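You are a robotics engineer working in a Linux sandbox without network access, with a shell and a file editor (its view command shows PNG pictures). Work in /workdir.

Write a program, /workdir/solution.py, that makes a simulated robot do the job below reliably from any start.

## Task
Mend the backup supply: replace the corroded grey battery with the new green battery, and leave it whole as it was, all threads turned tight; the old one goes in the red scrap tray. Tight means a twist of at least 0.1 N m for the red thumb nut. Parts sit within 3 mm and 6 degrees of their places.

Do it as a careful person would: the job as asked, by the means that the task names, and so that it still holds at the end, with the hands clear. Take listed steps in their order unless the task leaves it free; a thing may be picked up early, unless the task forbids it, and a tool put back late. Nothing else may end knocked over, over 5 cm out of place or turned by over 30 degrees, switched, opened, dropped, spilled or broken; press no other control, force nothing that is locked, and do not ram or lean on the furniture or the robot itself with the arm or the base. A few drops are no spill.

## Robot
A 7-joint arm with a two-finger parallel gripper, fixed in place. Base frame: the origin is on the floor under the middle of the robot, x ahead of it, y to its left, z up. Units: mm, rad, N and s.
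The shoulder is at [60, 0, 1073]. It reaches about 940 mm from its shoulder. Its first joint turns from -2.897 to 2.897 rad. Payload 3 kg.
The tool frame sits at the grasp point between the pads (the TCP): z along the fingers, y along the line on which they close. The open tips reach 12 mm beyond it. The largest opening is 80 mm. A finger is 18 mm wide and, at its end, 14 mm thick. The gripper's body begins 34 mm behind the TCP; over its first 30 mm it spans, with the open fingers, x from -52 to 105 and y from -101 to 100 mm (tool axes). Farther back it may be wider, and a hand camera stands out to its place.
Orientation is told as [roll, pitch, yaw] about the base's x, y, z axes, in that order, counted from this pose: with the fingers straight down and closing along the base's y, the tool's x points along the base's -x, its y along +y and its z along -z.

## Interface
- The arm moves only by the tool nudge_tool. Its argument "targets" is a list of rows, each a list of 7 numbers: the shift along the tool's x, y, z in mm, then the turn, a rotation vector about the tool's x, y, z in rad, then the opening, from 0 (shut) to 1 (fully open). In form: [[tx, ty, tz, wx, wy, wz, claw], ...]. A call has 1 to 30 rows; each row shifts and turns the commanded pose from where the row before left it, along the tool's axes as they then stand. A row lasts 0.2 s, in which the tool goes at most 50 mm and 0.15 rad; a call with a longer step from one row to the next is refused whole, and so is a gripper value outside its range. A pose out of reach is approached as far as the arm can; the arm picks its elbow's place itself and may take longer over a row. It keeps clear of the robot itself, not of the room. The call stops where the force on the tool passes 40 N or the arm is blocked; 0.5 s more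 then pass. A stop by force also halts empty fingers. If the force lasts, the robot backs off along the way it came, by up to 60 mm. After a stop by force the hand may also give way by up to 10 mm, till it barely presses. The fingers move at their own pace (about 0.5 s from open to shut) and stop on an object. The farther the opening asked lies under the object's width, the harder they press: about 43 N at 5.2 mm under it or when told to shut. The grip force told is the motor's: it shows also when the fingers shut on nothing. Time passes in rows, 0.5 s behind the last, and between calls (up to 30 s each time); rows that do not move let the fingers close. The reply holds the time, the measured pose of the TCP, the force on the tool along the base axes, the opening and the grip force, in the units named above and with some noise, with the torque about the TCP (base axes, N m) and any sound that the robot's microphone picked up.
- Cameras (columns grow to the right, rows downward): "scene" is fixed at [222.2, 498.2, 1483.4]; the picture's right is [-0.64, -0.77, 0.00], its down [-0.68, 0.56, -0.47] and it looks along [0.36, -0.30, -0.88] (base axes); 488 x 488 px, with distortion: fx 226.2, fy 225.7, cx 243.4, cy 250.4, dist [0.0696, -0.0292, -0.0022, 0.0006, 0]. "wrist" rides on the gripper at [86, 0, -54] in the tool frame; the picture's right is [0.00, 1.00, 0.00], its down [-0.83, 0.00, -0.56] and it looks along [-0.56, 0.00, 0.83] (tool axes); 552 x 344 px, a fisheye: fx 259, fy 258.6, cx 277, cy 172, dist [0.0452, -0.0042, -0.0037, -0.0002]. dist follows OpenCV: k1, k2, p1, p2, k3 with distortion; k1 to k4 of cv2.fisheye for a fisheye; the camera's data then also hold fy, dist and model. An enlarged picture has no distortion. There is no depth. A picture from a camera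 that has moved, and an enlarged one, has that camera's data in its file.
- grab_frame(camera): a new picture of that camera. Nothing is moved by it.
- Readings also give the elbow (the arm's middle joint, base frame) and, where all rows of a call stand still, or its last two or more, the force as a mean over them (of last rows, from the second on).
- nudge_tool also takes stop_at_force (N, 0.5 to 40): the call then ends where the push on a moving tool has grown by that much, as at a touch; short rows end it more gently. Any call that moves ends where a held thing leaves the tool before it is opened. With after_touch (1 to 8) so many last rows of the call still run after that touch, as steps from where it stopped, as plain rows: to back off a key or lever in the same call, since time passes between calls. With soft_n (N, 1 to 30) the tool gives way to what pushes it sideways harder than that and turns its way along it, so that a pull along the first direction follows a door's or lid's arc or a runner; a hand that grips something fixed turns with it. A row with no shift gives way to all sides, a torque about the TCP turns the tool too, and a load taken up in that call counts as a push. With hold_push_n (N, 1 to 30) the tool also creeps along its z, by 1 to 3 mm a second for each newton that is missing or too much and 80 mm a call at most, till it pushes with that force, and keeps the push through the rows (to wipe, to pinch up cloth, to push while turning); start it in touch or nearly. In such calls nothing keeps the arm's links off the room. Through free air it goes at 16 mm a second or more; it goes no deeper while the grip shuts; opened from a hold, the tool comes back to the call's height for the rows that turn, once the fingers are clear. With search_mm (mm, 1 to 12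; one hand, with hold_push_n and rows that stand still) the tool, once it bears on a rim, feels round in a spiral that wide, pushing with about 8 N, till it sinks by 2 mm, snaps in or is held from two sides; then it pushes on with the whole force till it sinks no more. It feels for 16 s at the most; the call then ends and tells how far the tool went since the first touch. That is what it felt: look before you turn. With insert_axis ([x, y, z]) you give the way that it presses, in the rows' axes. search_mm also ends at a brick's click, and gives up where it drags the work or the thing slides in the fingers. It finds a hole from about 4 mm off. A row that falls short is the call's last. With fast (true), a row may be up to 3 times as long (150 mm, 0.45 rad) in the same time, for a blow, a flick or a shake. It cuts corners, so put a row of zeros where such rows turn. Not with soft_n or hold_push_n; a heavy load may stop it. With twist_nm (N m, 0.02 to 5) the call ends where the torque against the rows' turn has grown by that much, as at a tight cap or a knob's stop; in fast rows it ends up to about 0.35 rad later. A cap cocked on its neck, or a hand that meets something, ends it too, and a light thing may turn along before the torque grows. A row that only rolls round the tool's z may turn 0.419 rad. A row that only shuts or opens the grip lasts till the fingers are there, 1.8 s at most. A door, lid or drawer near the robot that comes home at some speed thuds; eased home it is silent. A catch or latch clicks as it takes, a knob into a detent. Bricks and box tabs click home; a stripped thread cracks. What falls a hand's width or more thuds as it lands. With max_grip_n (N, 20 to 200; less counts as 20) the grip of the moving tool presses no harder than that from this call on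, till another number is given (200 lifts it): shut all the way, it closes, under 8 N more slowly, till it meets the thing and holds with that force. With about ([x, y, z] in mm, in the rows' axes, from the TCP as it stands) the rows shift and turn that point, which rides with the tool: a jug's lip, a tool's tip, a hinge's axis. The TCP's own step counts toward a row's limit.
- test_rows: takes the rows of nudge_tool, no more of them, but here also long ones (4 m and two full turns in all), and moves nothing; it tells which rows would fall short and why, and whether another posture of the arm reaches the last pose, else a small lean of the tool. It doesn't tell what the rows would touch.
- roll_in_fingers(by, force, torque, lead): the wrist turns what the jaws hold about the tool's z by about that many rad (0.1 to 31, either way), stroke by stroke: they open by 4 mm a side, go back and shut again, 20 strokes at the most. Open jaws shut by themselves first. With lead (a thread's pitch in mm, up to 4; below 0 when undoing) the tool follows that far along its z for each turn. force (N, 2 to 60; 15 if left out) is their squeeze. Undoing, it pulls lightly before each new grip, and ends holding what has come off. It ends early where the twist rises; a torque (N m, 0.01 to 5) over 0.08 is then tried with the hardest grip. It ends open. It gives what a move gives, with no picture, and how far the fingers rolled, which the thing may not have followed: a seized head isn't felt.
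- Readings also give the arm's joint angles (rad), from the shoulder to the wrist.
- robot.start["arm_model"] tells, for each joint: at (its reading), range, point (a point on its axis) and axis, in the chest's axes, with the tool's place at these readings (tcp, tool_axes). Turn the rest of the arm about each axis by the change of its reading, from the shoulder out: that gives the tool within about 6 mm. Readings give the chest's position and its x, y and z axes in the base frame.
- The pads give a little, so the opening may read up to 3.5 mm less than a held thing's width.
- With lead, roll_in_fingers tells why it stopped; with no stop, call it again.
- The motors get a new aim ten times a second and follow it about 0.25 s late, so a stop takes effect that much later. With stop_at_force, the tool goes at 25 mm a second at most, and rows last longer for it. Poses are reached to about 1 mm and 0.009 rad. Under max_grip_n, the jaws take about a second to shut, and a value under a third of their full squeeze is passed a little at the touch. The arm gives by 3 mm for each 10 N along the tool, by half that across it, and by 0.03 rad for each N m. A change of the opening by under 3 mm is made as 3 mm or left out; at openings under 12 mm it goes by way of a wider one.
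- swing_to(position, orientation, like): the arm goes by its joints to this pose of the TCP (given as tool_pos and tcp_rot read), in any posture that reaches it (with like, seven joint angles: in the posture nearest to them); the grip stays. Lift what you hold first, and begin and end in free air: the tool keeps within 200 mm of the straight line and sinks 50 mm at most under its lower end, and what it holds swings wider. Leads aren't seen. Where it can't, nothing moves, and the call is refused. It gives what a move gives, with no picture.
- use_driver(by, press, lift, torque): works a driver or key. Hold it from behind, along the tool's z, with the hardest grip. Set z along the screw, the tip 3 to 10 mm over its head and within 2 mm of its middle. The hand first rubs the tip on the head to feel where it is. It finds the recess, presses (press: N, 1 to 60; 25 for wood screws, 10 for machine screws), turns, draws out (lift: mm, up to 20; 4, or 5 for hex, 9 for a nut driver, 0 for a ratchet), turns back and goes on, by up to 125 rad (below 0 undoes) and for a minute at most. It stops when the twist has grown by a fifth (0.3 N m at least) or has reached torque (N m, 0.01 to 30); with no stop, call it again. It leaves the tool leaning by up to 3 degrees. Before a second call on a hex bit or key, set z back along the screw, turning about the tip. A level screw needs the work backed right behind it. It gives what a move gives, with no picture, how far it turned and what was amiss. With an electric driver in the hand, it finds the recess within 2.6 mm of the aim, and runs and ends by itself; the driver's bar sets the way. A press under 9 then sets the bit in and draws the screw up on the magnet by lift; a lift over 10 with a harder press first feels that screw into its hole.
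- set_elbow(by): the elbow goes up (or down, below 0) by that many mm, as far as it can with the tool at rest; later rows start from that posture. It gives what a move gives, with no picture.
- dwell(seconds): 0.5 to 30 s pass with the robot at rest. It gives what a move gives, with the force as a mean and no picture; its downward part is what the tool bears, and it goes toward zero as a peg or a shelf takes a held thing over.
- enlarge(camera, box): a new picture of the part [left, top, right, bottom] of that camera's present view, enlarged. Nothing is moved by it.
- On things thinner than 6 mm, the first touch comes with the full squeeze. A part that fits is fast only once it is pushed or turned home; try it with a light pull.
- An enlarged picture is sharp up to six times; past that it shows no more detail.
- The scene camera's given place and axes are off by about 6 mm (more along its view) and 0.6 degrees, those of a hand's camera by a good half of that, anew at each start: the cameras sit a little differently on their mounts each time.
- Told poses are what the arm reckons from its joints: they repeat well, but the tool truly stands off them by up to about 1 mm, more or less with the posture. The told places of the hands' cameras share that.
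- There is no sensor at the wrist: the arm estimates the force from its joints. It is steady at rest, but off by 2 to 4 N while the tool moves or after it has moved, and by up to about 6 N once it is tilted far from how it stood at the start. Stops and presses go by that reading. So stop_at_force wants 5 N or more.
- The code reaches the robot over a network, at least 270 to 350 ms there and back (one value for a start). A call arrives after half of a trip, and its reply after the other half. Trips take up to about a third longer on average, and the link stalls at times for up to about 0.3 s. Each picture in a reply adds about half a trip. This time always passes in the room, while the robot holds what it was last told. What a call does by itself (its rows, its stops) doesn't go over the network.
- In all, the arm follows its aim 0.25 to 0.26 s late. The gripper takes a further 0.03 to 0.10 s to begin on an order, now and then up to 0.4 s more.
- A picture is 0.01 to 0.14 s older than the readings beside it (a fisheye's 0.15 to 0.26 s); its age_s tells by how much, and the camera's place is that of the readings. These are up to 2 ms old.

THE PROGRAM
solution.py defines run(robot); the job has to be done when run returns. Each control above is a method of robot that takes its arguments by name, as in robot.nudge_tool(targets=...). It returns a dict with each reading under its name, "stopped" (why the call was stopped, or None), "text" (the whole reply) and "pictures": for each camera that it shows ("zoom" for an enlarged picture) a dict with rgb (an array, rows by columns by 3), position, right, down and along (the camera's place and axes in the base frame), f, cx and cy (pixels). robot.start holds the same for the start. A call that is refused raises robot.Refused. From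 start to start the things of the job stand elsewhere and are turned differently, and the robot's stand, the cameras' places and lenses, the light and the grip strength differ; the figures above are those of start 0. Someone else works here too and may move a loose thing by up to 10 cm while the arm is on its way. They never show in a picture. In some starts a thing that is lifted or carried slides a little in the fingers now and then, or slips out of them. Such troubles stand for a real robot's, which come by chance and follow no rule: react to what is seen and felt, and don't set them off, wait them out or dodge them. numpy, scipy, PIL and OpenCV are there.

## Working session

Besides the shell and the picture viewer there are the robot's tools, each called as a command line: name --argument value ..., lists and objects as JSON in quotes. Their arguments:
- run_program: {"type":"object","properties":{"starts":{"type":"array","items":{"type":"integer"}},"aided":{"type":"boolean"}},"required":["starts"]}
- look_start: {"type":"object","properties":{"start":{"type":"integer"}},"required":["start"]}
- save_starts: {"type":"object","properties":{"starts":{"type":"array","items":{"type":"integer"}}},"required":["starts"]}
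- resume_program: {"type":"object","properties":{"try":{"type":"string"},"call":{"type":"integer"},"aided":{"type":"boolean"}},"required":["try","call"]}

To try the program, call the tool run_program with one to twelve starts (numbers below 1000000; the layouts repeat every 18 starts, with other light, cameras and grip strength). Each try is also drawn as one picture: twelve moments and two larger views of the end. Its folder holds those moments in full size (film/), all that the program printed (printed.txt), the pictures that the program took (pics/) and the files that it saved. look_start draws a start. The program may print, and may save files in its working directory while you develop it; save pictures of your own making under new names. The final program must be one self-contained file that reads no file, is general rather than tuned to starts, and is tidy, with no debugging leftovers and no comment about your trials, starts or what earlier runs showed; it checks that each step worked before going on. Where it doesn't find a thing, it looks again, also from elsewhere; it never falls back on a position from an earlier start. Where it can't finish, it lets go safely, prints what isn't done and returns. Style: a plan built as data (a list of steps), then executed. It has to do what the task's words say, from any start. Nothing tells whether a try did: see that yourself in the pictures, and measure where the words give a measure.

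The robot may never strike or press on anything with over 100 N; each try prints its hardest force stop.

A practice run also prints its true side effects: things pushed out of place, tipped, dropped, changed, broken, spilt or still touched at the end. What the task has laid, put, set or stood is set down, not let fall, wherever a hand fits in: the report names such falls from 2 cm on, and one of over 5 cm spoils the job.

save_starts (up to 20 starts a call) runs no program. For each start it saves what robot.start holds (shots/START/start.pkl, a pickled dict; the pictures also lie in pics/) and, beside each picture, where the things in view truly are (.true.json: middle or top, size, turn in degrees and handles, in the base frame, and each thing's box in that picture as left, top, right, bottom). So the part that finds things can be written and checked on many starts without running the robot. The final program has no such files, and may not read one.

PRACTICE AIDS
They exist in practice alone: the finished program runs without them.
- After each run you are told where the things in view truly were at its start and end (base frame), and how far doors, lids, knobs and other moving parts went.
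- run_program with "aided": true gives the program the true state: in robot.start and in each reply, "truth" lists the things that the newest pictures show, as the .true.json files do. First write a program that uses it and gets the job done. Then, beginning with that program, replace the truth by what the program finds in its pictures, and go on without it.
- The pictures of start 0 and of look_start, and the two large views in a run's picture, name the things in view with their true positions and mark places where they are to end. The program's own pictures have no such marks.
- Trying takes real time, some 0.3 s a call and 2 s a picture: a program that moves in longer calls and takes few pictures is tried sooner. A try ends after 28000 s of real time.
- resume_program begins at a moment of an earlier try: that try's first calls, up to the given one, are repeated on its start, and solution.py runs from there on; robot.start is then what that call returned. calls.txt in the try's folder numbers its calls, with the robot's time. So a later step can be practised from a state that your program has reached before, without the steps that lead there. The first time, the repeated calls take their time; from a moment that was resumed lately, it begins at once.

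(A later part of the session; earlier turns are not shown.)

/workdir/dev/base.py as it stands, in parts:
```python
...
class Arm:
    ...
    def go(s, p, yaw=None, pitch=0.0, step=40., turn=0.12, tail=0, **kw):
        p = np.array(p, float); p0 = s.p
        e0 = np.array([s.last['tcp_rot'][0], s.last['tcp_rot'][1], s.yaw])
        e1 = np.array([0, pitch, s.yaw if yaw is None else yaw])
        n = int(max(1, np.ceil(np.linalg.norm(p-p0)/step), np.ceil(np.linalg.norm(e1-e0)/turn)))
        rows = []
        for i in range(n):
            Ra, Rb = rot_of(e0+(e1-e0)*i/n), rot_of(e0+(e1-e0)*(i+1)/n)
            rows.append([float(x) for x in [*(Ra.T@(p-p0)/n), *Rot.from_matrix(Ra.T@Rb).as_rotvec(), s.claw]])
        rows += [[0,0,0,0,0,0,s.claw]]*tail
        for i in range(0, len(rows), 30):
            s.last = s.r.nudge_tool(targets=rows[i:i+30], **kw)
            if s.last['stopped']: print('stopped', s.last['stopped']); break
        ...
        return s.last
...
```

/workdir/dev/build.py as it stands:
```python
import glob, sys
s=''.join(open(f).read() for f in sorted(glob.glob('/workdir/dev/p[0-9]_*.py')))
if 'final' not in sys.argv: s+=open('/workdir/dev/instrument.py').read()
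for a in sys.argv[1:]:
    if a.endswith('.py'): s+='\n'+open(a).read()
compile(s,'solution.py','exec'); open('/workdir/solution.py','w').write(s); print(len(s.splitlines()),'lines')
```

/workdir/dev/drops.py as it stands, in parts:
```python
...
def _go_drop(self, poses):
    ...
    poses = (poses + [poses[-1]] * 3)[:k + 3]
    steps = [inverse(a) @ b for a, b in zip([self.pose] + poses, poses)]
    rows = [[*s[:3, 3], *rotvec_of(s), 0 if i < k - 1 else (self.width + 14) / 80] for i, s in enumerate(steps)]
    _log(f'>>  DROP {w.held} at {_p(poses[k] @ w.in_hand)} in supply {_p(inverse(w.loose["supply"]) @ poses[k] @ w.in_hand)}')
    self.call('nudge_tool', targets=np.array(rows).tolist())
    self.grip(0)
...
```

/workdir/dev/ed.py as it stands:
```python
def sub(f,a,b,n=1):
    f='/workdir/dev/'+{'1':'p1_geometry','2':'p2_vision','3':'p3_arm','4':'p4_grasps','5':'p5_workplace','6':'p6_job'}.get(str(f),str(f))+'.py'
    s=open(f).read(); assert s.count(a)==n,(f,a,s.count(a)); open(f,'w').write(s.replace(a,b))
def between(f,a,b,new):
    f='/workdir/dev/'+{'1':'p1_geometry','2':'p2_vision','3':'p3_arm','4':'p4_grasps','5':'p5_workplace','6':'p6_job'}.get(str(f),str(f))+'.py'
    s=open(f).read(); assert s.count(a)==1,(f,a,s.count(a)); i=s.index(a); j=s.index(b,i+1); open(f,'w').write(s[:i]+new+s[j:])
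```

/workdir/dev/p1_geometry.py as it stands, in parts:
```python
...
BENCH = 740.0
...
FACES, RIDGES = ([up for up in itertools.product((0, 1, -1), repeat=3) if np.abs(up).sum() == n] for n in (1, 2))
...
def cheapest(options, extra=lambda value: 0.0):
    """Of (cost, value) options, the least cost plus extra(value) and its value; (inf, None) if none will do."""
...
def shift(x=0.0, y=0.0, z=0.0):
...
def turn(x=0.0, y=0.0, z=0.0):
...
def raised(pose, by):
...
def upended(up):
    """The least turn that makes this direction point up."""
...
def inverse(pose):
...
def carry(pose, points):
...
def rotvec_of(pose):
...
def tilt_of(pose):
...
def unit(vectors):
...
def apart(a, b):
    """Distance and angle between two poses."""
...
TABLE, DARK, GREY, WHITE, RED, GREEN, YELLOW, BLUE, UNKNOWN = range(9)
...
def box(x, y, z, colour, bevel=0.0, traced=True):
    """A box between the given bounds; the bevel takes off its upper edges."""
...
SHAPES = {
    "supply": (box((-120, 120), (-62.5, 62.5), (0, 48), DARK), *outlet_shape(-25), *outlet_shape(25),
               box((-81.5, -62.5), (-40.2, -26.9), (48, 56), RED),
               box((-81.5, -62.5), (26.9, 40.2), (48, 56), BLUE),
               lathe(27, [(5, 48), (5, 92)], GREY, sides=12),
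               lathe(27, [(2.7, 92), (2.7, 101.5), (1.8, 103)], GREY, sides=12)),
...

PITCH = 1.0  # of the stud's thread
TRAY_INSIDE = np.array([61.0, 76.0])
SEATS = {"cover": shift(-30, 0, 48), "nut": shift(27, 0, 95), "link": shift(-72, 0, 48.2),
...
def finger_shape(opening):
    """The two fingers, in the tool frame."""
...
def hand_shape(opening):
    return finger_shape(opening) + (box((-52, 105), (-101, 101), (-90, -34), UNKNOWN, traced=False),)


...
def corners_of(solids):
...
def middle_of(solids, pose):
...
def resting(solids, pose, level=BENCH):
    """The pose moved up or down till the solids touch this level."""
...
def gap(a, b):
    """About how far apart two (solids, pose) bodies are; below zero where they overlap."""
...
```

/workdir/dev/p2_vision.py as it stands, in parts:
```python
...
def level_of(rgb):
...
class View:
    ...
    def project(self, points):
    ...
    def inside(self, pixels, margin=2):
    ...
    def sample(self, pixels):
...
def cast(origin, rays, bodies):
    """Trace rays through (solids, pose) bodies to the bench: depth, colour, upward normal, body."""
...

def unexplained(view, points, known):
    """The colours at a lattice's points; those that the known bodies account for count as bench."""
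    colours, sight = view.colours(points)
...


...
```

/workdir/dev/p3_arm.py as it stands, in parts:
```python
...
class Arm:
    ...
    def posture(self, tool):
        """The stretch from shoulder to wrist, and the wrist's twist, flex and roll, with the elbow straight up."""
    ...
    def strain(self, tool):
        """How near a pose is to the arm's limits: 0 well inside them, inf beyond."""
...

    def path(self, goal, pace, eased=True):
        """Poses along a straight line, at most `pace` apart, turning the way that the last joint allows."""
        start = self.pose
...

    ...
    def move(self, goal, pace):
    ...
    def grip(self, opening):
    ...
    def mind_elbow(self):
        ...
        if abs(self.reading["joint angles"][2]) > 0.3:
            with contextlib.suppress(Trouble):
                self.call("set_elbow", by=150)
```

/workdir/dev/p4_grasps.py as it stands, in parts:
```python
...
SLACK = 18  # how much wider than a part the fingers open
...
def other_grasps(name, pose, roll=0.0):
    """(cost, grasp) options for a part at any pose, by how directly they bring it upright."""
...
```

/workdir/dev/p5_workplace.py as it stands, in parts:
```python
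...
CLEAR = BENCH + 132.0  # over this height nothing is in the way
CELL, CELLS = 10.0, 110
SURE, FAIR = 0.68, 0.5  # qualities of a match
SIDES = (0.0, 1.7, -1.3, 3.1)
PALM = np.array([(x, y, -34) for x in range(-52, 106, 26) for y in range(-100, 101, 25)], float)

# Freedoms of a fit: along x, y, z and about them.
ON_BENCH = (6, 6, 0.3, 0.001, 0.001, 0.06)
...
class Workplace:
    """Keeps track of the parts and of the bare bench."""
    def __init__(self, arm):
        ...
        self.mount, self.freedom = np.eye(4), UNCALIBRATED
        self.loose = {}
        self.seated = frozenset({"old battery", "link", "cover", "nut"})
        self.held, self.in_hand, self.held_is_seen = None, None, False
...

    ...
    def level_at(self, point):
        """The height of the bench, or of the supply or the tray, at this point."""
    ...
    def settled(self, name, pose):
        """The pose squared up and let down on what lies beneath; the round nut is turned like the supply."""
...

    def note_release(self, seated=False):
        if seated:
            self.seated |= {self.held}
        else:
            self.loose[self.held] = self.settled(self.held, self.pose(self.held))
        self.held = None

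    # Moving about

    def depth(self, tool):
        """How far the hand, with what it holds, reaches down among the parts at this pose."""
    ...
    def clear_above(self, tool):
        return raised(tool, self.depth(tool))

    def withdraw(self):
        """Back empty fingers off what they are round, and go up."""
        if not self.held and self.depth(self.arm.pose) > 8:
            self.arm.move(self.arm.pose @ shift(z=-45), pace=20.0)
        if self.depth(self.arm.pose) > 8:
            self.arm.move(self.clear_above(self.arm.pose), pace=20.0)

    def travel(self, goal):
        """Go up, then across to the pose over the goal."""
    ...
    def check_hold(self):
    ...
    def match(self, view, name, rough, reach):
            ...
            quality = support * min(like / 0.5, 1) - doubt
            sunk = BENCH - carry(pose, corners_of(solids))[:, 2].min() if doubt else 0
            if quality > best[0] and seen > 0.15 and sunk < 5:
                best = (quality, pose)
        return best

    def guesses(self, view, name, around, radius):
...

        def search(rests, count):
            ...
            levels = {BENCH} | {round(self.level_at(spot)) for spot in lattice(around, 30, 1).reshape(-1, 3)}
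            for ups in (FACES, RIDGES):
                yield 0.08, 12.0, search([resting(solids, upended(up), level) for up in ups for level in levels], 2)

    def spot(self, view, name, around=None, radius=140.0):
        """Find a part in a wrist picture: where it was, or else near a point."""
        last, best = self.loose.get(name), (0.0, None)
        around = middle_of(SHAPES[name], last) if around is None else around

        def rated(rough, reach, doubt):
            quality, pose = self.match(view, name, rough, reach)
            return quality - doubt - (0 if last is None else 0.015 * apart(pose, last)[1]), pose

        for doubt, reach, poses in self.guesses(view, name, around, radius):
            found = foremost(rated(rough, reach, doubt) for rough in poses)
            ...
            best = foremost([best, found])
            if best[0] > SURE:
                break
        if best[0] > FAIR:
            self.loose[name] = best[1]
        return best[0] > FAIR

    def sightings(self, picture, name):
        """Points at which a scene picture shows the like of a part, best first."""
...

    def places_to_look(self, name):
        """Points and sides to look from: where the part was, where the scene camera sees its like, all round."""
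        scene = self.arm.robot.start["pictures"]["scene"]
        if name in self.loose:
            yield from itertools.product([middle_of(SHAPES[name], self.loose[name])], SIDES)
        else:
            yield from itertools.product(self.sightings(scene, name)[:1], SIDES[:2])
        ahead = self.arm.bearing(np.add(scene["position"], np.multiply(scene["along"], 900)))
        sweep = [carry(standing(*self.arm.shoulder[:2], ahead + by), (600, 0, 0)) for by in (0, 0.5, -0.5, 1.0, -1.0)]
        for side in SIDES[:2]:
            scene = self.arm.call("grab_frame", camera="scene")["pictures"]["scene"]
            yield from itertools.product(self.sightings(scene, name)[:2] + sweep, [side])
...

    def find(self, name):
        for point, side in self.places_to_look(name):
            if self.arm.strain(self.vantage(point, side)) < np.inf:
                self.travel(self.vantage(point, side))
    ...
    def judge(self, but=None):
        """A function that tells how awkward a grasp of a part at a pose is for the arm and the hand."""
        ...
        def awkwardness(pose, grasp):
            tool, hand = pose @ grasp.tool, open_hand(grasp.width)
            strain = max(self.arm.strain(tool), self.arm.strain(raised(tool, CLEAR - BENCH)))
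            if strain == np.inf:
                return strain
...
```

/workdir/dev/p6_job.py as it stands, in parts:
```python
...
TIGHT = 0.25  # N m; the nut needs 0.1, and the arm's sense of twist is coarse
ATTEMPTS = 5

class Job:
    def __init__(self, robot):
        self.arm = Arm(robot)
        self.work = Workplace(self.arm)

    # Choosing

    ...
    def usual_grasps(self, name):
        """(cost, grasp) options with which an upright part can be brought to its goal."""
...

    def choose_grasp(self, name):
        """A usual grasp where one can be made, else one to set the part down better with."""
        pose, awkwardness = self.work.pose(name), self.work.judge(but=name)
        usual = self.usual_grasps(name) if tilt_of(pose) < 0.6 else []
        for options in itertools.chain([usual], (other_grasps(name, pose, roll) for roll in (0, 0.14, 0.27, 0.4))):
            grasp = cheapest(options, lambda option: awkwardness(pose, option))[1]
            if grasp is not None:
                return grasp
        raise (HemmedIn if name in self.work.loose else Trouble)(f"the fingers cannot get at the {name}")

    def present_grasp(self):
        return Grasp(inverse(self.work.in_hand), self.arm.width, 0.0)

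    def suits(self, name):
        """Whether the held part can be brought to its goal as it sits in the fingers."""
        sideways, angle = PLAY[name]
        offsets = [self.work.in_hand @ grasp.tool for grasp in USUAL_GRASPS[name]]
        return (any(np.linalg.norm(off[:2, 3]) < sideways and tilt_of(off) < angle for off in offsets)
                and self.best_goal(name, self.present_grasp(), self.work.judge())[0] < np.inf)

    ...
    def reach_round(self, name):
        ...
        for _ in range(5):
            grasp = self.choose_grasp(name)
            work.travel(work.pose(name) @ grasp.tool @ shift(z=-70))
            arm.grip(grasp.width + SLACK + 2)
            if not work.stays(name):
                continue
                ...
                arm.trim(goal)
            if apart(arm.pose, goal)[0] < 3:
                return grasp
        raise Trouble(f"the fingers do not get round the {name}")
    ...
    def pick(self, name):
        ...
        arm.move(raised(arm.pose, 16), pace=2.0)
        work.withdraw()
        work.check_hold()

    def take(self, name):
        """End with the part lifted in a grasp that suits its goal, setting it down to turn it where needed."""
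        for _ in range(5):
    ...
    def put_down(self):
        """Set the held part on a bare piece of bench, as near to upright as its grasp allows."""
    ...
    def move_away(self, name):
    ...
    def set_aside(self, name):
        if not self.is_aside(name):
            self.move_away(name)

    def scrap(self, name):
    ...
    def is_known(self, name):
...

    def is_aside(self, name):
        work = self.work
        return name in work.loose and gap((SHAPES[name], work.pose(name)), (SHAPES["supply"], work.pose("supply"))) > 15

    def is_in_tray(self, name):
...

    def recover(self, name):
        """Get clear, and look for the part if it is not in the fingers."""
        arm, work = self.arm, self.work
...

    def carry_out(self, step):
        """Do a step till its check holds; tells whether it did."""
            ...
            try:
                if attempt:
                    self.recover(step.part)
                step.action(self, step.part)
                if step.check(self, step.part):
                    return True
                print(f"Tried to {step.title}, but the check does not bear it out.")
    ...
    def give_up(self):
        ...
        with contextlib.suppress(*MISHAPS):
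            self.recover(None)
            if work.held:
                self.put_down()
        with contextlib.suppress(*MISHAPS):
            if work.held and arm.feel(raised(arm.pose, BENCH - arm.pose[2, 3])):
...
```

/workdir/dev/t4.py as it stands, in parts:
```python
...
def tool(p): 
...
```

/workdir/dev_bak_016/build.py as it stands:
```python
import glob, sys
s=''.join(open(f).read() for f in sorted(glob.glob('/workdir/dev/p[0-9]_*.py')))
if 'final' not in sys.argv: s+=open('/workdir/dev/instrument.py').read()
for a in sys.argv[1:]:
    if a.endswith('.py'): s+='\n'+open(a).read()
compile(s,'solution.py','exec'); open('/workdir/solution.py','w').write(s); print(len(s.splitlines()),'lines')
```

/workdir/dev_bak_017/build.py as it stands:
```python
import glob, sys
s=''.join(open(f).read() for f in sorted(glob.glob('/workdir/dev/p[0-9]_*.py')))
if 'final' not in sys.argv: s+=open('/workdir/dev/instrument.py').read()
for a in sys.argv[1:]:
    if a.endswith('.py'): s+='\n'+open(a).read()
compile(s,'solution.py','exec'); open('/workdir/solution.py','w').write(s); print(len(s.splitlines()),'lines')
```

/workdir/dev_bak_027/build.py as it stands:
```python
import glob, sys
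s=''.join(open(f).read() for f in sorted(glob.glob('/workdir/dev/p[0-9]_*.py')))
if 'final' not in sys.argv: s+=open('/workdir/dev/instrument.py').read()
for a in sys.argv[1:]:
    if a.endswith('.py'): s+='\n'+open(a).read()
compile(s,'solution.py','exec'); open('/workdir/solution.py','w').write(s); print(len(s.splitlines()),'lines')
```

```bash
cd /workdir && rm -rf dev_bak_028 && cp -r dev dev_bak_028 && cat > /tmp/e1.py <<'EOF'
exec(open('/workdir/dev/ed.py').read())
# deck rim, holes, wrist
sub(1,'''               box((-81.5, -62.5), (-40.2, -26.9), (48, 56), RED),
''','''               *(box(x, (-54.5, 54.5), (48, 51.5), DARK, traced=False) for x in ((-108.5, -105.5), (45.5, 48.5))),
               *(box((-108.5, 48.5), y, (48, 51.5), DARK, traced=False) for y in ((-54.5, -51.5), (51.5, 54.5))),
               box((-81.5, -62.5), (-40.2, -26.9), (48, 56), RED),
''')
sub(1,'''PITCH = 1.0  # of the stud's thread
''','''# Parts that look alike either way round but for a hole: where it opens, and the turn that swaps their ends.
HOLES = {"cover": (shift(57, 0, 47.1), turn(z=np.pi)), "nut": (turn(x=np.pi), shift(z=15) @ turn(x=np.pi))}
PITCH = 1.0  # of the stud's thread
''')
sub(1,'''    return finger_shape(opening) + (box((-52, 105), (-101, 101), (-90, -34), UNKNOWN, traced=False),)
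''','''    """The fingers, the gripper's body and the wrist."""
    return finger_shape(opening) + (box((-52, 105), (-101, 101), (-90, -34), UNKNOWN, traced=False),
                                    box((-55, 55), (-60, 60), (-270, -90), UNKNOWN, traced=False))
''')
sub(2,'''def unexplained(view, points, known):
''','''def sign_of_hole(view, mouth, bodies):
    """Above zero where a picture shows a dark hole at this pose, below where it shows none, zero if it is hidden."""
    angles = np.arange(8) * np.pi / 4
    points = carry(mouth, [(0, 0, 0), *zip(5.5 * np.cos(angles), 5.5 * np.sin(angles), np.zeros(8))])
    rays, pixels = unit(points - view.eye), view.project(points)
    open_to_view = cast(view.eye, rays, bodies)[0] > np.linalg.norm(points - view.eye, axis=1) - 1.5
    if -rays[0] @ mouth[:3, 2] < 0.35 or not (open_to_view & view.inside(pixels)).all():
        return 0.0
    level = level_of(view.sample(pixels))[:, 0]
    return max(np.median(level[1:]) - level[0], 0) - 0.25


def unexplained(view, points, known):
''')
# arm
sub(3,'''    def path(self, goal, pace, eased=True):
''','''    def within_reach(self, tool):
        """The pose, drawn toward the shoulder as far as it overstretches the arm."""
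        outward = unit((tool[:3, 3] - self.WRIST_BACK * tool[:3, 2] - self.shoulder) * [1, 1, 0])
        return shift(*-outward * 1.1 * max(self.posture(tool)[0] - self.full_stretch + 3, 0)) @ tool

    def path(self, goal, pace, eased=True):
''')
sub(3,'''        steps = [inverse(a) @ b for a, b in zip([self.pose] + poses, poses)]
        rows = np.array([[*step[:3, 3], *rotvec_of(step), self.opening / 80] for step in steps])
        for chunk in np.array_split(rows, int(np.ceil(len(rows) / 30))):
''','''        rows = []
        for start, end in zip([self.pose] + poses, poses):
            (distance, angle), step = apart(start, end), inverse(start) @ end
            parts = int(max(distance / 49, angle / 0.149)) + 1
            rows += [[*step[:3, 3] / parts, *rotvec_of(step) / parts, self.opening / 80]] * parts
        for chunk in np.array_split(rows, int(np.ceil(len(rows) / 30))):
''')
# workplace
sub(5,'''PALM = np.array([(x, y, -34) for x in range(-52, 106, 26) for y in range(-100, 101, 25)], float)
''','''PALM = np.array([(x, y, -34) for x in range(-52, 106, 26) for y in range(-100, 101, 25)]
                + list(itertools.product((-55, 0, 55), (-60, 0, 60), range(-270, -89, 30))), float)
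''')
sub(5,'''        self.loose = {}
''','''        self.loose, self.confirmed = {}, set()
''')
sub(5,'''            self.loose[self.held] = self.settled(self.held, self.pose(self.held))
        self.held = None
''','''            self.loose[self.held] = self.settled(self.held, self.pose(self.held))
        self.confirmed.discard(self.held)
        self.held = None
''')
sub(5,'''        return raised(tool, self.depth(tool))
''','''        return self.arm.within_reach(raised(tool, self.depth(tool)))
''')
sub(5,'''            self.arm.move(self.arm.pose @ shift(z=-45), pace=20.0)
''','''            with contextlib.suppress(Trouble):
                self.arm.move(self.arm.pose @ shift(z=-45), pace=20.0)
''')
sub(5,'''            sunk = BENCH - carry(pose, corners_of(solids))[:, 2].min() if doubt else 0
            if quality > best[0] and seen > 0.15 and sunk < 5:
''','''            if quality > best[0] and seen > 0.15 and not (doubt and self.is_sunk(solids, pose)):
''')
sub(5,'''    def note_release(self, seated=False):
''','''    def is_sunk(self, solids, pose):
        """Whether a pose puts a part into the bench, the supply or the tray."""
        middle = middle_of(solids, pose)
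        return max(BENCH - carry(pose, corners_of(solids))[:, 2].min(), self.level_at(middle) - middle[2]) > 5

    def note_release(self, seated=False):
''')
sub(5,'''            for ups in (FACES, RIDGES):
                yield 0.08, 12.0, search([resting(solids, upended(up), level) for up in ups for level in levels], 2)
''','''            for ups in (FACES, RIDGES):
                rests = [resting(solids, upended(up), level) for up in ups for level in levels]
                yield 0.2 if name in self.confirmed else 0.08, 12.0, search(rests, 2)

    def right_way_round(self, view, name, pose):
        """The pose, or its twin if the part's hole shows at the other end."""
        if name not in HOLES:
            return pose
        mouth, swap = HOLES[name]
        bodies = [(SHAPES[name], pose)] + self.bodies(but=name) + view.hand
        own, twin = (sign_of_hole(view, way @ mouth, bodies) for way in (pose, pose @ swap))
        return pose @ swap if twin > own + 0.15 else pose
''')
sub(5,'''        last, best = self.loose.get(name), (0.0, None)
        around = middle_of''','''        last, best, sure = self.loose.get(name), (0.0, None), SURE_OF_NUT if name == "nut" else SURE
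        around = middle_of''')
sub(5,'''            if best[0] > SURE:
                break
        if best[0] > FAIR:
            self.loose[name] = best[1]
        return best[0] > FAIR
''','''            if best[0] > sure:
                self.confirmed.add(name)
                break
        if best[0] > FAIR:
            self.loose[name] = self.right_way_round(view, name, best[1])
        else:
            self.confirmed.discard(name)
        return best[0] > FAIR
''')
sub(5,'''SURE, FAIR = 0.68, 0.5  # qualities of a match
''','''FAIR, SURE, SURE_OF_NUT = 0.5, 0.68, 0.9  # qualities of a match; the nut looks much alike from all sides
''')
sub(5,'''    def places_to_look(self, name):
''','''    def places_to_look(self, name, sides):
''')
sub(5,'''[middle_of(SHAPES[name], self.loose[name])], SIDES)''','''[middle_of(SHAPES[name], self.loose[name])], sides)''')
sub(5,'''self.sightings(scene, name)[:1], SIDES[:2])''','''self.sightings(scene, name)[:1], sides[:2])''')
sub(5,'''        for side in SIDES[:2]:
''','''        for side in sides[:2]:
''')
sub(5,'''    def find(self, name):
        for point, side in self.places_to_look(name):
''','''    def find(self, name, first_side=0):
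        for point, side in self.places_to_look(name, np.roll(SIDES, -first_side)):
''')
sub(5,'''            strain = max(self.arm.strain(tool), self.arm.strain(raised(tool, CLEAR - BENCH)))
''','''            strain = max(self.arm.strain(raised(tool @ shift(z=-back), up))
                         for back in (0, 70) for up in (0, CLEAR - BENCH))
''')
# job
sub(6,'''        self.work = Workplace(self.arm)
''','''        self.work = Workplace(self.arm)
        self.tried = []  # tool poses aimed at since a part was last lifted
''')
between(6,'''    def choose_grasp(self, name):
''','''    def present_grasp(self):''','''    def choose_grasp(self, name):
        """A usual grasp where one can well be made, else one to set a loose part down better with."""
        pose, awkwardness, loose = self.work.pose(name), self.work.judge(but=name), name in self.work.loose

        def drawback(grasp):
            offsets = [apart(pose @ grasp.tool, tool) for tool in self.tried]
            return awkwardness(pose, grasp) + 4 * sum(distance < 8 and angle < 0.25 for distance, angle in offsets)

        least, best = cheapest(self.usual_grasps(name) if tilt_of(pose) < 0.6 else [], drawback)
        for roll, surcharge in ((0, 8), (0.14, 11.5), (0.27, 15), (0.4, 18)):
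            if loose and surcharge < least:
                cost, grasp = cheapest(other_grasps(name, pose, roll), drawback)
                if cost + surcharge < least:
                    least, best = cost + surcharge, grasp
        if best is None:
            raise (HemmedIn if loose else Trouble)(f"the fingers cannot get at the {name}")
        return best

''')
sub(6,'''            grasp = self.choose_grasp(name)
            work.travel(work.pose(name) @ grasp.tool @ shift(z=-70))
''','''            grasp = self.choose_grasp(name)
            self.tried.append(work.pose(name) @ grasp.tool)
            work.travel(self.tried[-1] @ shift(z=-70))
''')
sub(6,'''            if apart(arm.pose, goal)[0] < 3:
''','''            if apart(arm.pose, goal)[0] < max(3, grasp.width / 6):
''')
sub(6,'''        work.withdraw()
        work.check_hold()

    def take''','''        work.withdraw()
        work.check_hold()
        self.tried.clear()

    def take''')
sub(6,'''        if not self.is_aside(name):
            self.move_away(name)
''','''        if not self.is_aside(name, by=55):
            self.move_away(name)
''')
sub(6,'''    def is_aside(self, name):
        work = self.work
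        return name in work.loose and gap((SHAPES[name], work.pose(name)), (SHAPES["supply"], work.pose("supply"))) > 15
''','''    def is_aside(self, name, by=15):
        work = self.work
        return name in work.loose and gap((SHAPES[name], work.pose(name)), (SHAPES["supply"], work.pose("supply"))) > by
''')
between(6,'''    def recover(self, name):
''','''    def carry_out(self, step):''','''    def free_hand(self):
        """Get clear, and set down what is still in the fingers."""
        arm, work = self.arm, self.work
        if work.held:
            arm.grip(0)
            if arm.width < 8:
                work.note_release()
        elif arm.opening == 0 and arm.width > 2:
            arm.grip(arm.width + SLACK)
        work.withdraw()
        if work.held:
            self.put_down()

''')
sub(6,'''                if attempt:
                    self.recover(step.part)
''','''                if attempt:
                    self.free_hand()
                    if self.is_known(step.part):
                        self.work.find(step.part, first_side=attempt - 1)
''')
sub(6,'''            self.recover(None)
            if work.held:
                self.put_down()
''','''            self.free_hand()
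''')
sub(6,'ATTEMPTS = 5','ATTEMPTS = 6')
EOF
python3 /tmp/e1.py && python3 dev/build.py && grep -n "between_balls" dev/p1_geometry.py
```

```text
1677 lines
292:    between_balls = np.linalg.norm(middle_of(*a) - middle_of(*b)) - ball_of(a[0])[1] - ball_of(b[0])[1]
293:    if between_balls > 20:
294:        return between_balls
```

```bash
cd /workdir && cat > /tmp/e2.py <<'EOF'
exec(open('/workdir/dev/ed.py').read())
sub(1,'if between_balls > 20:','if between_balls > 60:')
sub(6,'''    def free_hand(self):
        """Get clear, and set down what is still in the fingers."""
''','''    def get_clear(self):
        """Take the hand up, with what it still holds."""
''')
sub(6,'''        work.withdraw()
        if work.held:
            self.put_down()

''','''        work.withdraw()

    def recover(self, name, attempt):
        """Get ready for another attempt: look from another side, and now and then take a held part anew."""
        self.get_clear()
        if self.work.held and attempt % 2 == 0:
            self.put_down()
        if self.is_known(name):
            self.work.find(name, first_side=attempt - 1)

''')
sub(6,'''                    self.free_hand()
                    if self.is_known(step.part):
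                        self.work.find(step.part, first_side=attempt - 1)
''','''                    self.recover(step.part, attempt)
''')
sub(6,'''            self.free_hand()
''','''            self.get_clear()
            if work.held:
                self.put_down()
''')
EOF
python3 /tmp/e2.py && python3 dev/build.py && (time python3 dev/fake.py 3 > /tmp/f3.txt 2>&1 & time python3 dev/fake.py 8 slip:nut:1:2 slip:link:1:0 "slip:new battery:1:1" > /tmp/f8.txt 2>&1; wait; tail -n 12 /tmp/f3.txt /tmp/f8.txt)
```

```text
1683 lines
==> /tmp/f3.txt <==
Done: the new battery is in, the supply is closed, and the old battery is in the scrap tray.
3 calls 177 cpu 59 {'cover': np.float64(0.4), 'nut': np.float64(0.2), 'link': np.float64(0.0), 'old battery': np.float64(264.5), 'new battery': np.float64(0.1)} 38.0 {'nut': 2, 'cover': 2, 'link': 2, 'old battery': 1, 'new battery': 1}

==> /tmp/f8.txt <==
SLIP nut
Tried to undo the thumb nut and set it aside, but the part has slipped out of the fingers.
SLIP link
Tried to pull out the link, but the part has slipped out of the fingers.
Done: the new battery is in, the supply is closed, and the old battery is in the scrap tray.
8 calls 209 cpu 68 {'cover': np.float64(0.2), 'nut': np.float64(0.2), 'link': np.float64(0.0), 'old battery': np.float64(333.2), 'new battery': np.float64(0.1)} 38.0 {'nut': 4, 'cover': 2, 'link': 2, 'old battery': 1, 'new battery': 1}
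real	0m59.442s
user	0m57.574s
sys	0m0.879s

real	1m8.403s
user	2m6.503s
sys	0m1.967s
```

```bash
cd /workdir && python3 dev/build.py dev/drops.py
```

```text
1706 lines
```

run_program --starts '[44,45,46,47,48,49,50,51]' --aided true

```text
start 44: the program ran to its end; ended at 651 s after 216 calls; force stops 1, the hardest at 40 N; side effects: none; picture: runs/029_start44/film.png
truly, at the start (base frame, mm): small backup supply middle [554.0, -141.0, 791.0], turned -109.0 degrees; new green battery middle [558.0, 97.0, 766.0], turned 149.0 degrees; battery cover middle [563.0, -113.0, 820.0], turned -109.0 degrees; red thumb nut middle [545.0, -167.0, 842.0], turned -109.0 degrees; red scrap tray top [630.0, -430.0, 744.0], turned 90.0 degrees; blue key switch middle [530.0, 295.0, 752.0], turned -90.0 degrees; red key switch middle [530.0, 340.0, 752.0], turned -90.0 degrees; green play keycap middle [595.0, 295.0, 745.0], turned -90.0 degrees; yellow key switch middle [530.0, 385.0, 752.0], turned -90.0 degrees; grey skip keycap middle [595.0, 340.0, 745.0], turned -90.0 degrees; plain silver knob middle [655.0, 295.0, 748.0], turned -90.0 degrees; white back keycap middle [595.0, 385.0, 745.0], turned -90.0 degrees; brown key switch middle [530.0, 430.0, 752.0], turned -90.0 degrees; gold thumb nut middle [655.0, 340.0, 747.0], turned -90.0 degrees; plain silver knob middle [655.0, 385.0, 748.0], turned -90.0 degrees; orange pause keycap middle [595.0, 430.0, 745.0], turned -90.0 degrees
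truly, at the end (base frame, mm): small backup supply middle [553.0, -141.0, 791.0], turned -109.0 degrees; new green battery middle [567.0, -104.0, 786.0], turned -109.0 degrees; battery cover middle [375.0, -419.0, 772.0], turned -161.0 degrees; yellow battery link middle [645.0, 3.0, 749.0], turned -131.0 degrees; red thumb nut middle [441.0, -300.0, 747.0], turned -156.0 degrees; corroded grey battery middle [630.0, -429.0, 770.0], turned 30.0 degrees; red scrap tray top [630.0, -430.0, 744.0], turned 90.0 degrees; leaflet middle [853.0, -112.0, 873.0], turned -96.0 degrees; green play keycap middle [595.0, 295.0, 745.0], turned -90.0 degrees; blue key switch middle [530.0, 295.0, 752.0], turned -90.0 degrees; plain silver knob middle [655.0, 295.0, 748.0], turned -90.0 degrees; grey skip keycap middle [595.0, 340.0, 745.0], turned -90.0 degrees; red key switch middle [530.0, 340.0, 752.0], turned -90.0 degrees; gold thumb nut middle [655.0, 340.0, 747.0], turned -90.0 degrees; white back keycap middle [595.0, 385.0, 745.0], turned -90.0 degrees; yellow key switch middle [530.0, 385.0, 752.0], turned -90.0 degrees
Tried to undo the thumb nut and set it aside, but the part has slipped out of the fingers.
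Tried to lift off the cover, but the part has slipped out of the fingers.
Tried to pull out the link, but the part has slipped out of the fingers.
Tried to put the old battery in the scrap tray, but the part has slipped out of the fingers.
Tried to put the new battery in, but the part has slipped out of the fingers.
Tried to plug the link in, but the part has slipped out of the fingers.
Tried to plug the link in, but the fingers cannot get at the link.
Tried to plug the link in, but the fingers cannot get at the link.
Tried to plug the link in, but the fingers cannot get at the link.
Tried to plug the link in, but the fingers cannot get at the link.
Tried to plug the link in, but the fingers cannot get at the link.
Not done: plug the link in; put the cover on; turn the thumb nut on tight; make sure of the old battery in the tray; take the hand clear.

start 45: the program ran to its end; ended at 1193 s after 316 calls; force stops 0; side effects: none; picture: runs/029_start45/film.png
truly, at the start (base frame, mm): small backup supply middle [158.0, 471.0, 791.0], turned 6.0 degrees; new green battery middle [223.0, 693.0, 766.0], turned 24.0 degrees; battery cover middle [128.0, 467.0, 820.0], turned 6.0 degrees; red thumb nut middle [184.0, 474.0, 842.0], turned 6.0 degrees; red scrap tray top [380.0, 680.0, 744.0], turned -180.0 degrees; red scrap tray middle [380.0, 680.0, 752.0], turned 0.0 degrees
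truly, at the end (base frame, mm): small backup supply middle [157.0, 470.0, 791.0], turned 6.0 degrees; new green battery middle [118.0, 466.0, 786.0], turned 6.0 degrees; battery cover middle [-26.0, 647.0, 772.0], turned 37.0 degrees; yellow battery link middle [-100.0, 380.0, 780.0], turned -60.0 degrees; red thumb nut middle [87.0, 827.0, 749.0], turned -81.0 degrees; corroded grey battery middle [380.0, 680.0, 770.0], turned 0.0 degrees; red scrap tray top [380.0, 680.0, 744.0], turned 180.0 degrees; blue key switch middle [-345.0, 580.0, 752.0], turned 0.0 degrees; red key switch middle [-390.0, 580.0, 752.0], turned 0.0 degrees; green play keycap middle [-345.0, 645.0, 745.0], turned 0.0 degrees
Tried to undo the thumb nut and set it aside, but the part has slipped out of the fingers.
Tried to undo the thumb nut and set it aside, but the fingers cannot get at the nut.
Tried to lift off the cover, but the part has slipped out of the fingers.
Tried to pull out the link, but the part has slipped out of the fingers.
Tried to put the old battery in the scrap tray, but the part has slipped out of the fingers.
Tried to put the new battery in, but the part has slipped out of the fingers.
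Tried to put the new battery in, but the part has slipped out of the fingers.
Tried to plug the link in, but the part has slipped out of the fingers.
Tried to plug the link in, but the pose is out of reach.
Tried to plug the link in, but the pose is out of reach.
Tried to plug the link in, but the pose is out of reach.
Tried to plug the link in, but the pose is out of reach.
Tried to plug the link in, but the pose is out of reach.
Not done: plug the link in; put the cover on; turn the thumb nut on tight; make sure of the old battery in the tray; take the hand clear.

start 46: the program ran to its end; ended at 127 s after 55 calls; force stops 0; side effects: none; picture: runs/029_start46/film.png
truly, at the start (base frame, mm): small backup supply middle [628.0, 329.0, 791.0], turned -37.0 degrees; new green battery middle [526.0, 552.0, 766.0], turned 100.0 degrees; battery cover middle [604.0, 347.0, 820.0], turned -37.0 degrees; red thumb nut middle [649.0, 312.0, 842.0], turned -37.0 degrees; red scrap tray top [856.0, 247.0, 744.0], turned 135.0 degrees
truly, at the end (base frame, mm): small backup supply middle [628.0, 329.0, 791.0], turned -37.0 degrees; new green battery middle [526.0, 552.0, 766.0], turned 100.0 degrees; battery cover middle [604.0, 347.0, 820.0], turned -37.0 degrees; red thumb nut middle [649.0, 312.0, 842.0], turned -37.0 degrees; red scrap tray top [856.0, 247.0, 744.0], turned 135.0 degrees; red scrap tray middle [856.0, 247.0, 752.0], turned -45.0 degrees; leaflet middle [891.0, 549.0, 873.0], turned -49.0 degrees
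Tried to find the supply, but the supply is not where it was seen.
Tried to find the supply, but the supply is not where it was seen.
Tried to find the supply, but the supply is not where it was seen.
Tried to find the supply, but the supply is not where it was seen.
Tried to find the supply, but the supply is not where it was seen.
Tried to find the supply, but the supply is not where it was seen.
Not done: find the supply; find the new battery; find the scrap tray; undo the thumb nut and set it aside; lift off the cover; pull out the link; put the old battery in the scrap tray; put the new battery in; plug the link in; put the cover on; turn the thumb nut on tight; make sure of the old battery in the tray; take the hand clear.

start 47: the program ran to its end; ended at 923 s after 275 calls; force stops 0; side effects: none; picture: runs/029_start47/film.png
truly, at the start (base frame, mm): small backup supply middle [458.0, 455.0, 791.0], turned -75.0 degrees; new green battery middle [464.0, 687.0, 766.0], turned 122.0 degrees; battery cover middle [450.0, 484.0, 820.0], turned -75.0 degrees; red thumb nut middle [465.0, 429.0, 842.0], turned -75.0 degrees; red scrap tray top [785.0, 318.0, 744.0], turned 135.0 degrees
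truly, at the end (base frame, mm): small backup supply middle [457.0, 454.0, 791.0], turned -75.0 degrees; battery cover middle [450.0, 483.0, 820.0], turned -75.0 degrees; red thumb nut middle [464.0, 428.0, 842.0], turned -22.0 degrees; corroded grey battery middle [785.0, 319.0, 770.0], turned 15.0 degrees; red scrap tray top [785.0, 318.0, 744.0], turned 135.0 degrees; red scrap tray middle [785.0, 318.0, 752.0], turned -45.0 degrees
Tried to undo the thumb nut and set it aside, but the part has slipped out of the fingers.
Tried to lift off the cover, but the part has slipped out of the fingers.
Tried to put the cover on, but the part has slipped out of the fingers.
Tried to turn the thumb nut on tight, but the part has slipped out of the fingers.
Done: the new battery is in, the supply is closed, and the old battery is in the scrap tray.

start 48: the program ran to its end; ended at 1309 s after 396 calls; force stops 0; side effects: wups scrap was pushed out of place; picture: runs/029_start48/film.png
truly, at the start (base frame, mm): small backup supply middle [523.0, 295.0, 791.0], turned -42.0 degrees; new green battery middle [533.0, 557.0, 766.0], turned 86.0 degrees; battery cover middle [500.0, 315.0, 820.0], turned -42.0 degrees; red thumb nut middle [543.0, 277.0, 842.0], turned -42.0 degrees; red scrap tray top [785.0, 318.0, 744.0], turned 135.0 degrees
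truly, at the end (base frame, mm): small backup supply middle [523.0, 294.0, 791.0], turned -42.0 degrees; battery cover middle [500.0, 314.0, 820.0], turned -42.0 degrees; red thumb nut middle [543.0, 276.0, 842.0], turned 27.0 degrees; corroded grey battery middle [846.0, 240.0, 770.0], turned -6.0 degrees; red scrap tray top [854.0, 279.0, 744.0], turned 174.0 degrees; red scrap tray middle [854.0, 279.0, 752.0], turned -6.0 degrees
Tried to undo the thumb nut and set it aside, but the part has slipped out of the fingers.
Tried to lift off the cover, but the part has slipped out of the fingers.
Tried to put the old battery in the scrap tray, but the part has slipped out of the fingers.
Tried to plug the link in, but the part has slipped out of the fingers.
Tried to put the cover on, but the part has slipped out of the fingers.
Tried to turn the thumb nut on tight, but the part has slipped out of the fingers.
Done: the new battery is in, the supply is closed, and the old battery is in the scrap tray.

start 49: the program ran to its end; ended at 913 s after 313 calls; force stops 0; side effects: none; picture: runs/029_start49/film.png
truly, at the start (base frame, mm): small backup supply middle [514.0, 21.0, 791.0], turned -139.0 degrees; new green battery middle [712.0, 186.0, 766.0], turned -105.0 degrees; battery cover middle [537.0, 41.0, 820.0], turned -139.0 degrees; red thumb nut middle [494.0, 4.0, 842.0], turned -139.0 degrees; red scrap tray top [585.0, -242.0, 744.0], turned -93.0 degrees; red scrap tray middle [585.0, -242.0, 752.0], turned 87.0 degrees
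truly, at the end (base frame, mm): small backup supply middle [514.0, 21.0, 791.0], turned -139.0 degrees; new green battery middle [544.0, 47.0, 786.0], turned -140.0 degrees; battery cover middle [366.0, 200.0, 772.0], turned -119.0 degrees; yellow battery link middle [569.0, 69.0, 809.0], turned -139.0 degrees; red thumb nut middle [679.0, -79.0, 747.0], turned -75.0 degrees; corroded grey battery middle [585.0, -242.0, 770.0], turned 162.0 degrees; red scrap tray top [585.0, -242.0, 744.0], turned -93.0 degrees; blue key switch middle [580.0, 345.0, 752.0], turned -90.0 degrees; red key switch middle [580.0, 390.0, 752.0], turned -90.0 degrees; yellow key switch middle [580.0, 435.0, 752.0], turned -90.0 degrees; green play keycap middle [645.0, 345.0, 745.0], turned -90.0 degrees; grey skip keycap middle [645.0, 390.0, 745.0], turned -90.0 degrees; brown key switch middle [580.0, 480.0, 752.0], turned -90.0 degrees; white back keycap middle [645.0, 435.0, 745.0], turned -90.0 degrees; plain silver knob middle [705.0, 345.0, 748.0], turned -90.0 degrees
Tried to lift off the cover, but the part has slipped out of the fingers.
Tried to pull out the link, but the part has slipped out of the fingers.
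Tried to put the old battery in the scrap tray, but the part has slipped out of the fingers.
Tried to put the new battery in, but the part has slipped out of the fingers.
Tried to put the new battery in, but the part has slipped out of the fingers.
Tried to plug the link in, but the part has slipped out of the fingers.
Tried to put the cover on, but the part has slipped out of the fingers.
Tried to put the cover on, but the fingers cannot get at the cover.
Tried to put the cover on, but the fingers cannot get at the cover.
Tried to put the cover on, but the fingers cannot get at the cover.
Tried to put the cover on, but the fingers cannot get at the cover.
Tried to put the cover on, but the fingers cannot get at the cover.
Not done: put the cover on; turn the thumb nut on tight; make sure of the old battery in the tray; take the hand clear.

start 50: the program ran to its end; ended at 374 s after 85 calls; force stops 0; side effects: none; picture: runs/029_start50/film.png
truly, at the start (base frame, mm): small backup supply middle [510.0, -105.0, 791.0], turned -133.0 degrees; new green battery middle [661.0, 144.0, 766.0], turned 107.0 degrees; battery cover middle [530.0, -84.0, 820.0], turned -133.0 degrees; red thumb nut middle [491.0, -125.0, 842.0], turned -133.0 degrees; red scrap tray top [680.0, -380.0, 744.0], turned 90.0 degrees
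truly, at the end (base frame, mm): small backup supply middle [510.0, -105.0, 791.0], turned -133.0 degrees; new green battery middle [661.0, 144.0, 766.0], turned 107.0 degrees; battery cover middle [439.0, -380.0, 772.0], turned -180.0 degrees; yellow battery link middle [617.0, 66.0, 749.0], turned -97.0 degrees; red thumb nut middle [680.0, -200.0, 747.0], turned -105.0 degrees; corroded grey battery middle [537.0, -76.0, 786.0], turned -133.0 degrees; red scrap tray top [680.0, -380.0, 744.0], turned 90.0 degrees; blue key switch middle [580.0, 345.0, 752.0], turned -90.0 degrees; green play keycap middle [645.0, 345.0, 745.0], turned -90.0 degrees; plain silver knob middle [705.0, 345.0, 748.0], turned -90.0 degrees; red key switch middle [580.0, 390.0, 752.0], turned -90.0 degrees; grey skip keycap middle [645.0, 390.0, 745.0], turned -90.0 degrees; gold thumb nut middle [705.0, 390.0, 747.0], turned -90.0 degrees; yellow key switch middle [580.0, 435.0, 752.0], turned -90.0 degrees; white back keycap middle [645.0, 435.0, 745.0], turned -90.0 degrees; leaflet middle [898.0, -218.0, 873.0], turned -83.0 degrees
Tried to pull out the link, but the part has slipped out of the fingers.
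Tried to pull out the link, but the fingers cannot get at the link.
Tried to pull out the link, but the fingers cannot get at the link.
Tried to pull out the link, but the fingers cannot get at the link.
Tried to pull out the link, but the fingers cannot get at the link.
Tried to pull out the link, but the fingers cannot get at the link.
Not done: pull out the link; put the old battery in the scrap tray; put the new battery in; plug the link in; put the cover on; turn the thumb nut on tight; make sure of the old battery in the tray; take the hand clear.

start 51: the program ran to its end; ended at 1967 s after 470 calls; force stops 0; side effects: none; picture: runs/029_start51/film.png
truly, at the start (base frame, mm): small backup supply middle [378.0, -550.0, 791.0], turned -135.0 degrees; new green battery middle [537.0, -339.0, 766.0], turned 16.0 degrees; battery cover middle [399.0, -529.0, 820.0], turned -135.0 degrees; red thumb nut middle [359.0, -569.0, 842.0], turned -135.0 degrees; red scrap tray top [247.0, -714.0, 744.0], turned 45.0 degrees; blue key switch middle [689.0, -131.0, 752.0], turned -135.0 degrees
truly, at the end (base frame, mm): small backup supply middle [376.0, -548.0, 791.0], turned -137.0 degrees; battery cover middle [398.0, -528.0, 820.0], turned -137.0 degrees; red thumb nut middle [357.0, -566.0, 842.0], turned -22.0 degrees; corroded grey battery middle [247.0, -716.0, 770.0], turned -135.0 degrees; red scrap tray top [247.0, -714.0, 744.0], turned 45.0 degrees; red scrap tray middle [247.0, -714.0, 752.0], turned -135.0 degrees; leaflet middle [653.0, -623.0, 873.0], turned -153.0 degrees
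Tried to pull out the link, but the part has slipped out of the fingers.
Tried to put the old battery in the scrap tray, but the part has slipped out of the fingers.
Tried to put the new battery in, but the part has slipped out of the fingers.
Tried to plug the link in, but the part has slipped out of the fingers.
Tried to plug the link in, but the part has slipped out of the fingers.
Tried to put the cover on, but the part has slipped out of the fingers.
Tried to turn the thumb nut on tight, but the part has slipped out of the fingers.
Tried to turn the thumb nut on tight, but the nut does not get tight.
Done: the new battery is in, the supply is closed, and the old battery is in the scrap tray.
```

```bash
cd /workdir && grep -v "^  #[0-9]* t" runs/029_start46/log.txt | cut -c1-190 | head -50
```

```text
== find the supply (call 0, t 0)
  #2 picture 1 wrist
      match supply reach 12.0 q 1.00 sups 100 [623.5 331.2 740.7|0.1 -0.3 -37.2] moved 5.40 err -4.8 2.3 1.2 yaw -0.2 tilt 0 (0.1s)
      match supply reach 12.0 q 0.42 sups 41/42 [575.4 368.0 740.1|-0.1 -0.1 143.0] moved 5.51 err -52.6 38.8 0.6 yaw 180.0 tilt 0 (0.1s)
      match supply reach 12.0 q 0.15 sups 16 [573.0 370.3 721.4|0.0 -0.6 -127.2] moved 20.02 err -54.7 41.8 -18.1 yaw -90.2 tilt 0 (0.1s)
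      match supply reach 12.0 q 0.08 sups 12 [933.4 427.6 741.3|-0.1 -0.0 179.7] moved 5.88 err 305.4 98.5 1.8 yaw -143.3 tilt 0 (0.1s)
  #4 picture 2 wrist
      match supply reach 4.0 q 0.93 sups 93 [629.0 333.5 741.4|-0.5 0.1 -37.2] moved 6.04 err 1.3 4.7 1.9 yaw -0.2 tilt 0 (0.1s)
  #6 picture 3 wrist
      match supply reach 4.0 q 0.14 sups 14 [632.3 337.7 745.1|0.7 0.1 -38.2] moved 6.46 err 3.9 8.1 5.5 yaw -1.2 tilt 0 (0.1s)
      match supply reach 12.0 q 0.36 sups 35/36 [603.3 347.8 739.3|2.0 0.4 -37.2] moved 1.65 err -25.5 17.2 -0.2 yaw -0.2 tilt 0 (0.2s)
      match supply reach 12.0 q 0.40 sups 42/40 [576.3 368.4 739.7|-2.1 0.0 142.9] moved 8.01 err -52.8 37.9 0.1 yaw 179.9 tilt 0 (0.2s)
      match supply reach 12.0 q 0.04 sups 5 [580.6 402.5 730.2|-0.1 0.1 74.1] moved 14.15 err -47.5 73.6 -9.3 yaw 111.1 tilt 0 (0.1s)
      match supply reach 4.0 q 0.34 sups 33/34 [601.9 346.2 739.8|-0.4 -0.3 -37.3] moved 4.98 err -26.1 17.7 0.2 yaw -0.3 tilt 0 (0.2s)
      match supply reach 4.0 q 0.34 sups 34/34 [601.9 346.2 739.7|-0.4 -0.4 -37.3] moved 5.88 err -26.1 17.7 0.2 yaw -0.3 tilt 0 (0.2s)
      match supply reach 4.0 q 0.33 sups 34/33 [601.9 346.2 739.8|-0.4 -0.3 -37.3] moved 7.12 err -26.1 17.7 0.3 yaw -0.3 tilt 0 (0.2s)
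      match supply reach 4.0 q 0.33 sups 30/33 [603.1 348.0 739.3|2.0 0.5 -37.2] moved 5.03 err -25.6 17.3 -0.2 yaw -0.2 tilt 0 (0.2s)
      match supply reach 4.0 q 0.34 sups 34/34 [606.6 342.6 739.8|-0.4 -0.3 -37.3] moved 2.33 err -21.4 14.1 0.3 yaw -0.3 tilt 0 (0.2s)
      match supply reach 4.0 q 0.34 sups 34/34 [601.9 346.2 739.8|-0.4 -0.4 -37.3] moved 5.34 err -26.1 17.7 0.3 yaw -0.3 tilt 0 (0.2s)
      spot supply False [630.8 333.9 740.0|0.0 0.0 -37.2] (1.7s)
!!  Trouble('the supply is not where it was seen')

>>  Tried to find the supply, but the supply is not where it was seen.
  #8 picture 4 wrist
      match supply reach 4.0 q 0.21 sups 21/21 [628.2 334.8 748.1|0.1 -0.0 -37.1] moved 8.56 err 0.1 5.7 8.6 yaw -0.1 tilt 0 (0.1s)
      match supply reach 12.0 q 0.96 sups 96 [623.1 332.6 739.2|0.1 -0.1 -37.2] moved 7.52 err -5.0 3.5 -0.3 yaw -0.2 tilt 0 (0.1s)
      match supply reach 12.0 q 0.37 sups 29/37 [572.4 371.3 739.0|-0.2 -0.2 143.0] moved 3.36 err -55.6 42.1 -0.5 yaw 180.0 tilt 0 (0.1s)
      match supply reach 12.0 q 0.09 sups 19 [881.6 271.9 740.5|-0.0 -0.1 11.2] moved 14.14 err 253.5 -57.0 1.0 yaw 48.2 tilt 0 (0.0s)
      match supply reach 12.0 q 0.06 sups 11 [945.8 406.3 740.0|-0.1 0.0 -148.5] moved 5.42 err 317.8 77.3 0.5 yaw -111.5 tilt 0 (0.1s)
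== find the supply (call 8, t 17.3)
  #10 picture 5 wrist
      match supply reach 4.0 q 0.94 sups 94 [623.8 332.3 739.1|-0.0 -0.2 -37.3] moved 0.79 err -4.3 3.4 -0.4 yaw -0.3 tilt 0 (0.1s)
  #12 picture 6 wrist
      match supply reach 4.0 q 0.93 sups 93 [630.5 333.5 739.5|-0.3 0.0 -37.2] moved 6.85 err 2.7 4.7 0.0 yaw -0.2 tilt 0 (0.1s)
  #14 picture 7 wrist
      match supply reach 4.0 q 0.20 sups 20 [632.4 339.5 744.4|0.0 0.0 -37.1] moved 7.15 err 4.4 10.4 4.9 yaw -0.1 tilt 0 (0.1s)
      match supply reach 12.0 q 0.37 sups 36/37 [603.0 347.6 739.8|1.9 0.4 -37.2] moved 1.17 err -25.8 17.0 0.2 yaw -0.2 tilt 0 (0.2s)
      match supply reach 12.0 q 0.53 sups 44/53 [574.5 368.0 739.6|-0.3 0.0 142.8] moved 9.40 err -53.6 38.8 0.0 yaw 179.8 tilt 0 (0.2s)
      match supply reach 12.0 q 0.05 sups 5 [582.1 404.0 728.4|0.0 0.0 72.1] moved 16.09 err -45.9 75.0 -11.1 yaw 109.1 tilt 0 (0.1s)
      match supply reach 4.0 q 0.52 sups 52/52 [574.6 367.8 739.5|-0.2 0.1 142.8] moved 5.00 err -53.6 38.8 0.0 yaw 179.8 tilt 0 (0.1s)
      match supply reach 4.0 q 0.52 sups 52/52 [574.5 367.9 739.6|-0.2 0.1 142.8] moved 5.00 err -53.6 38.8 0.1 yaw 179.8 tilt 0 (0.2s)
      match supply reach 4.0 q 0.41 sups 43/41 [576.7 368.7 740.2|-3.0 0.0 142.9] moved 7.09 err -52.9 37.6 0.6 yaw 179.9 tilt 0 (0.1s)
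      match supply reach 4.0 q 0.53 sups 52/53 [574.5 367.9 739.6|-0.2 0.0 142.8] moved 5.08 err -53.6 38.8 0.1 yaw 179.8 tilt 0 (0.1s)
      match supply reach 4.0 q 0.40 sups 49/40 [569.6 370.8 739.9|0.1 0.0 142.9] moved 1.02 err -58.3 41.9 0.4 yaw 179.9 tilt 0 (0.1s)
      match supply reach 4.0 q 0.52 sups 52/52 [574.5 367.9 739.6|-0.2 0.1 142.8] moved 4.95 err -53.6 38.8 0.1 yaw 179.8 tilt 0 (0.1s)
      spot supply False [630.7 334.1 740.0|0.0 0.0 -37.2] (1.5s)
!!  Trouble('the supply is not where it was seen')

>>  Tried to find the supply, but the supply is not where it was seen.
  #17 picture 8 wrist
```

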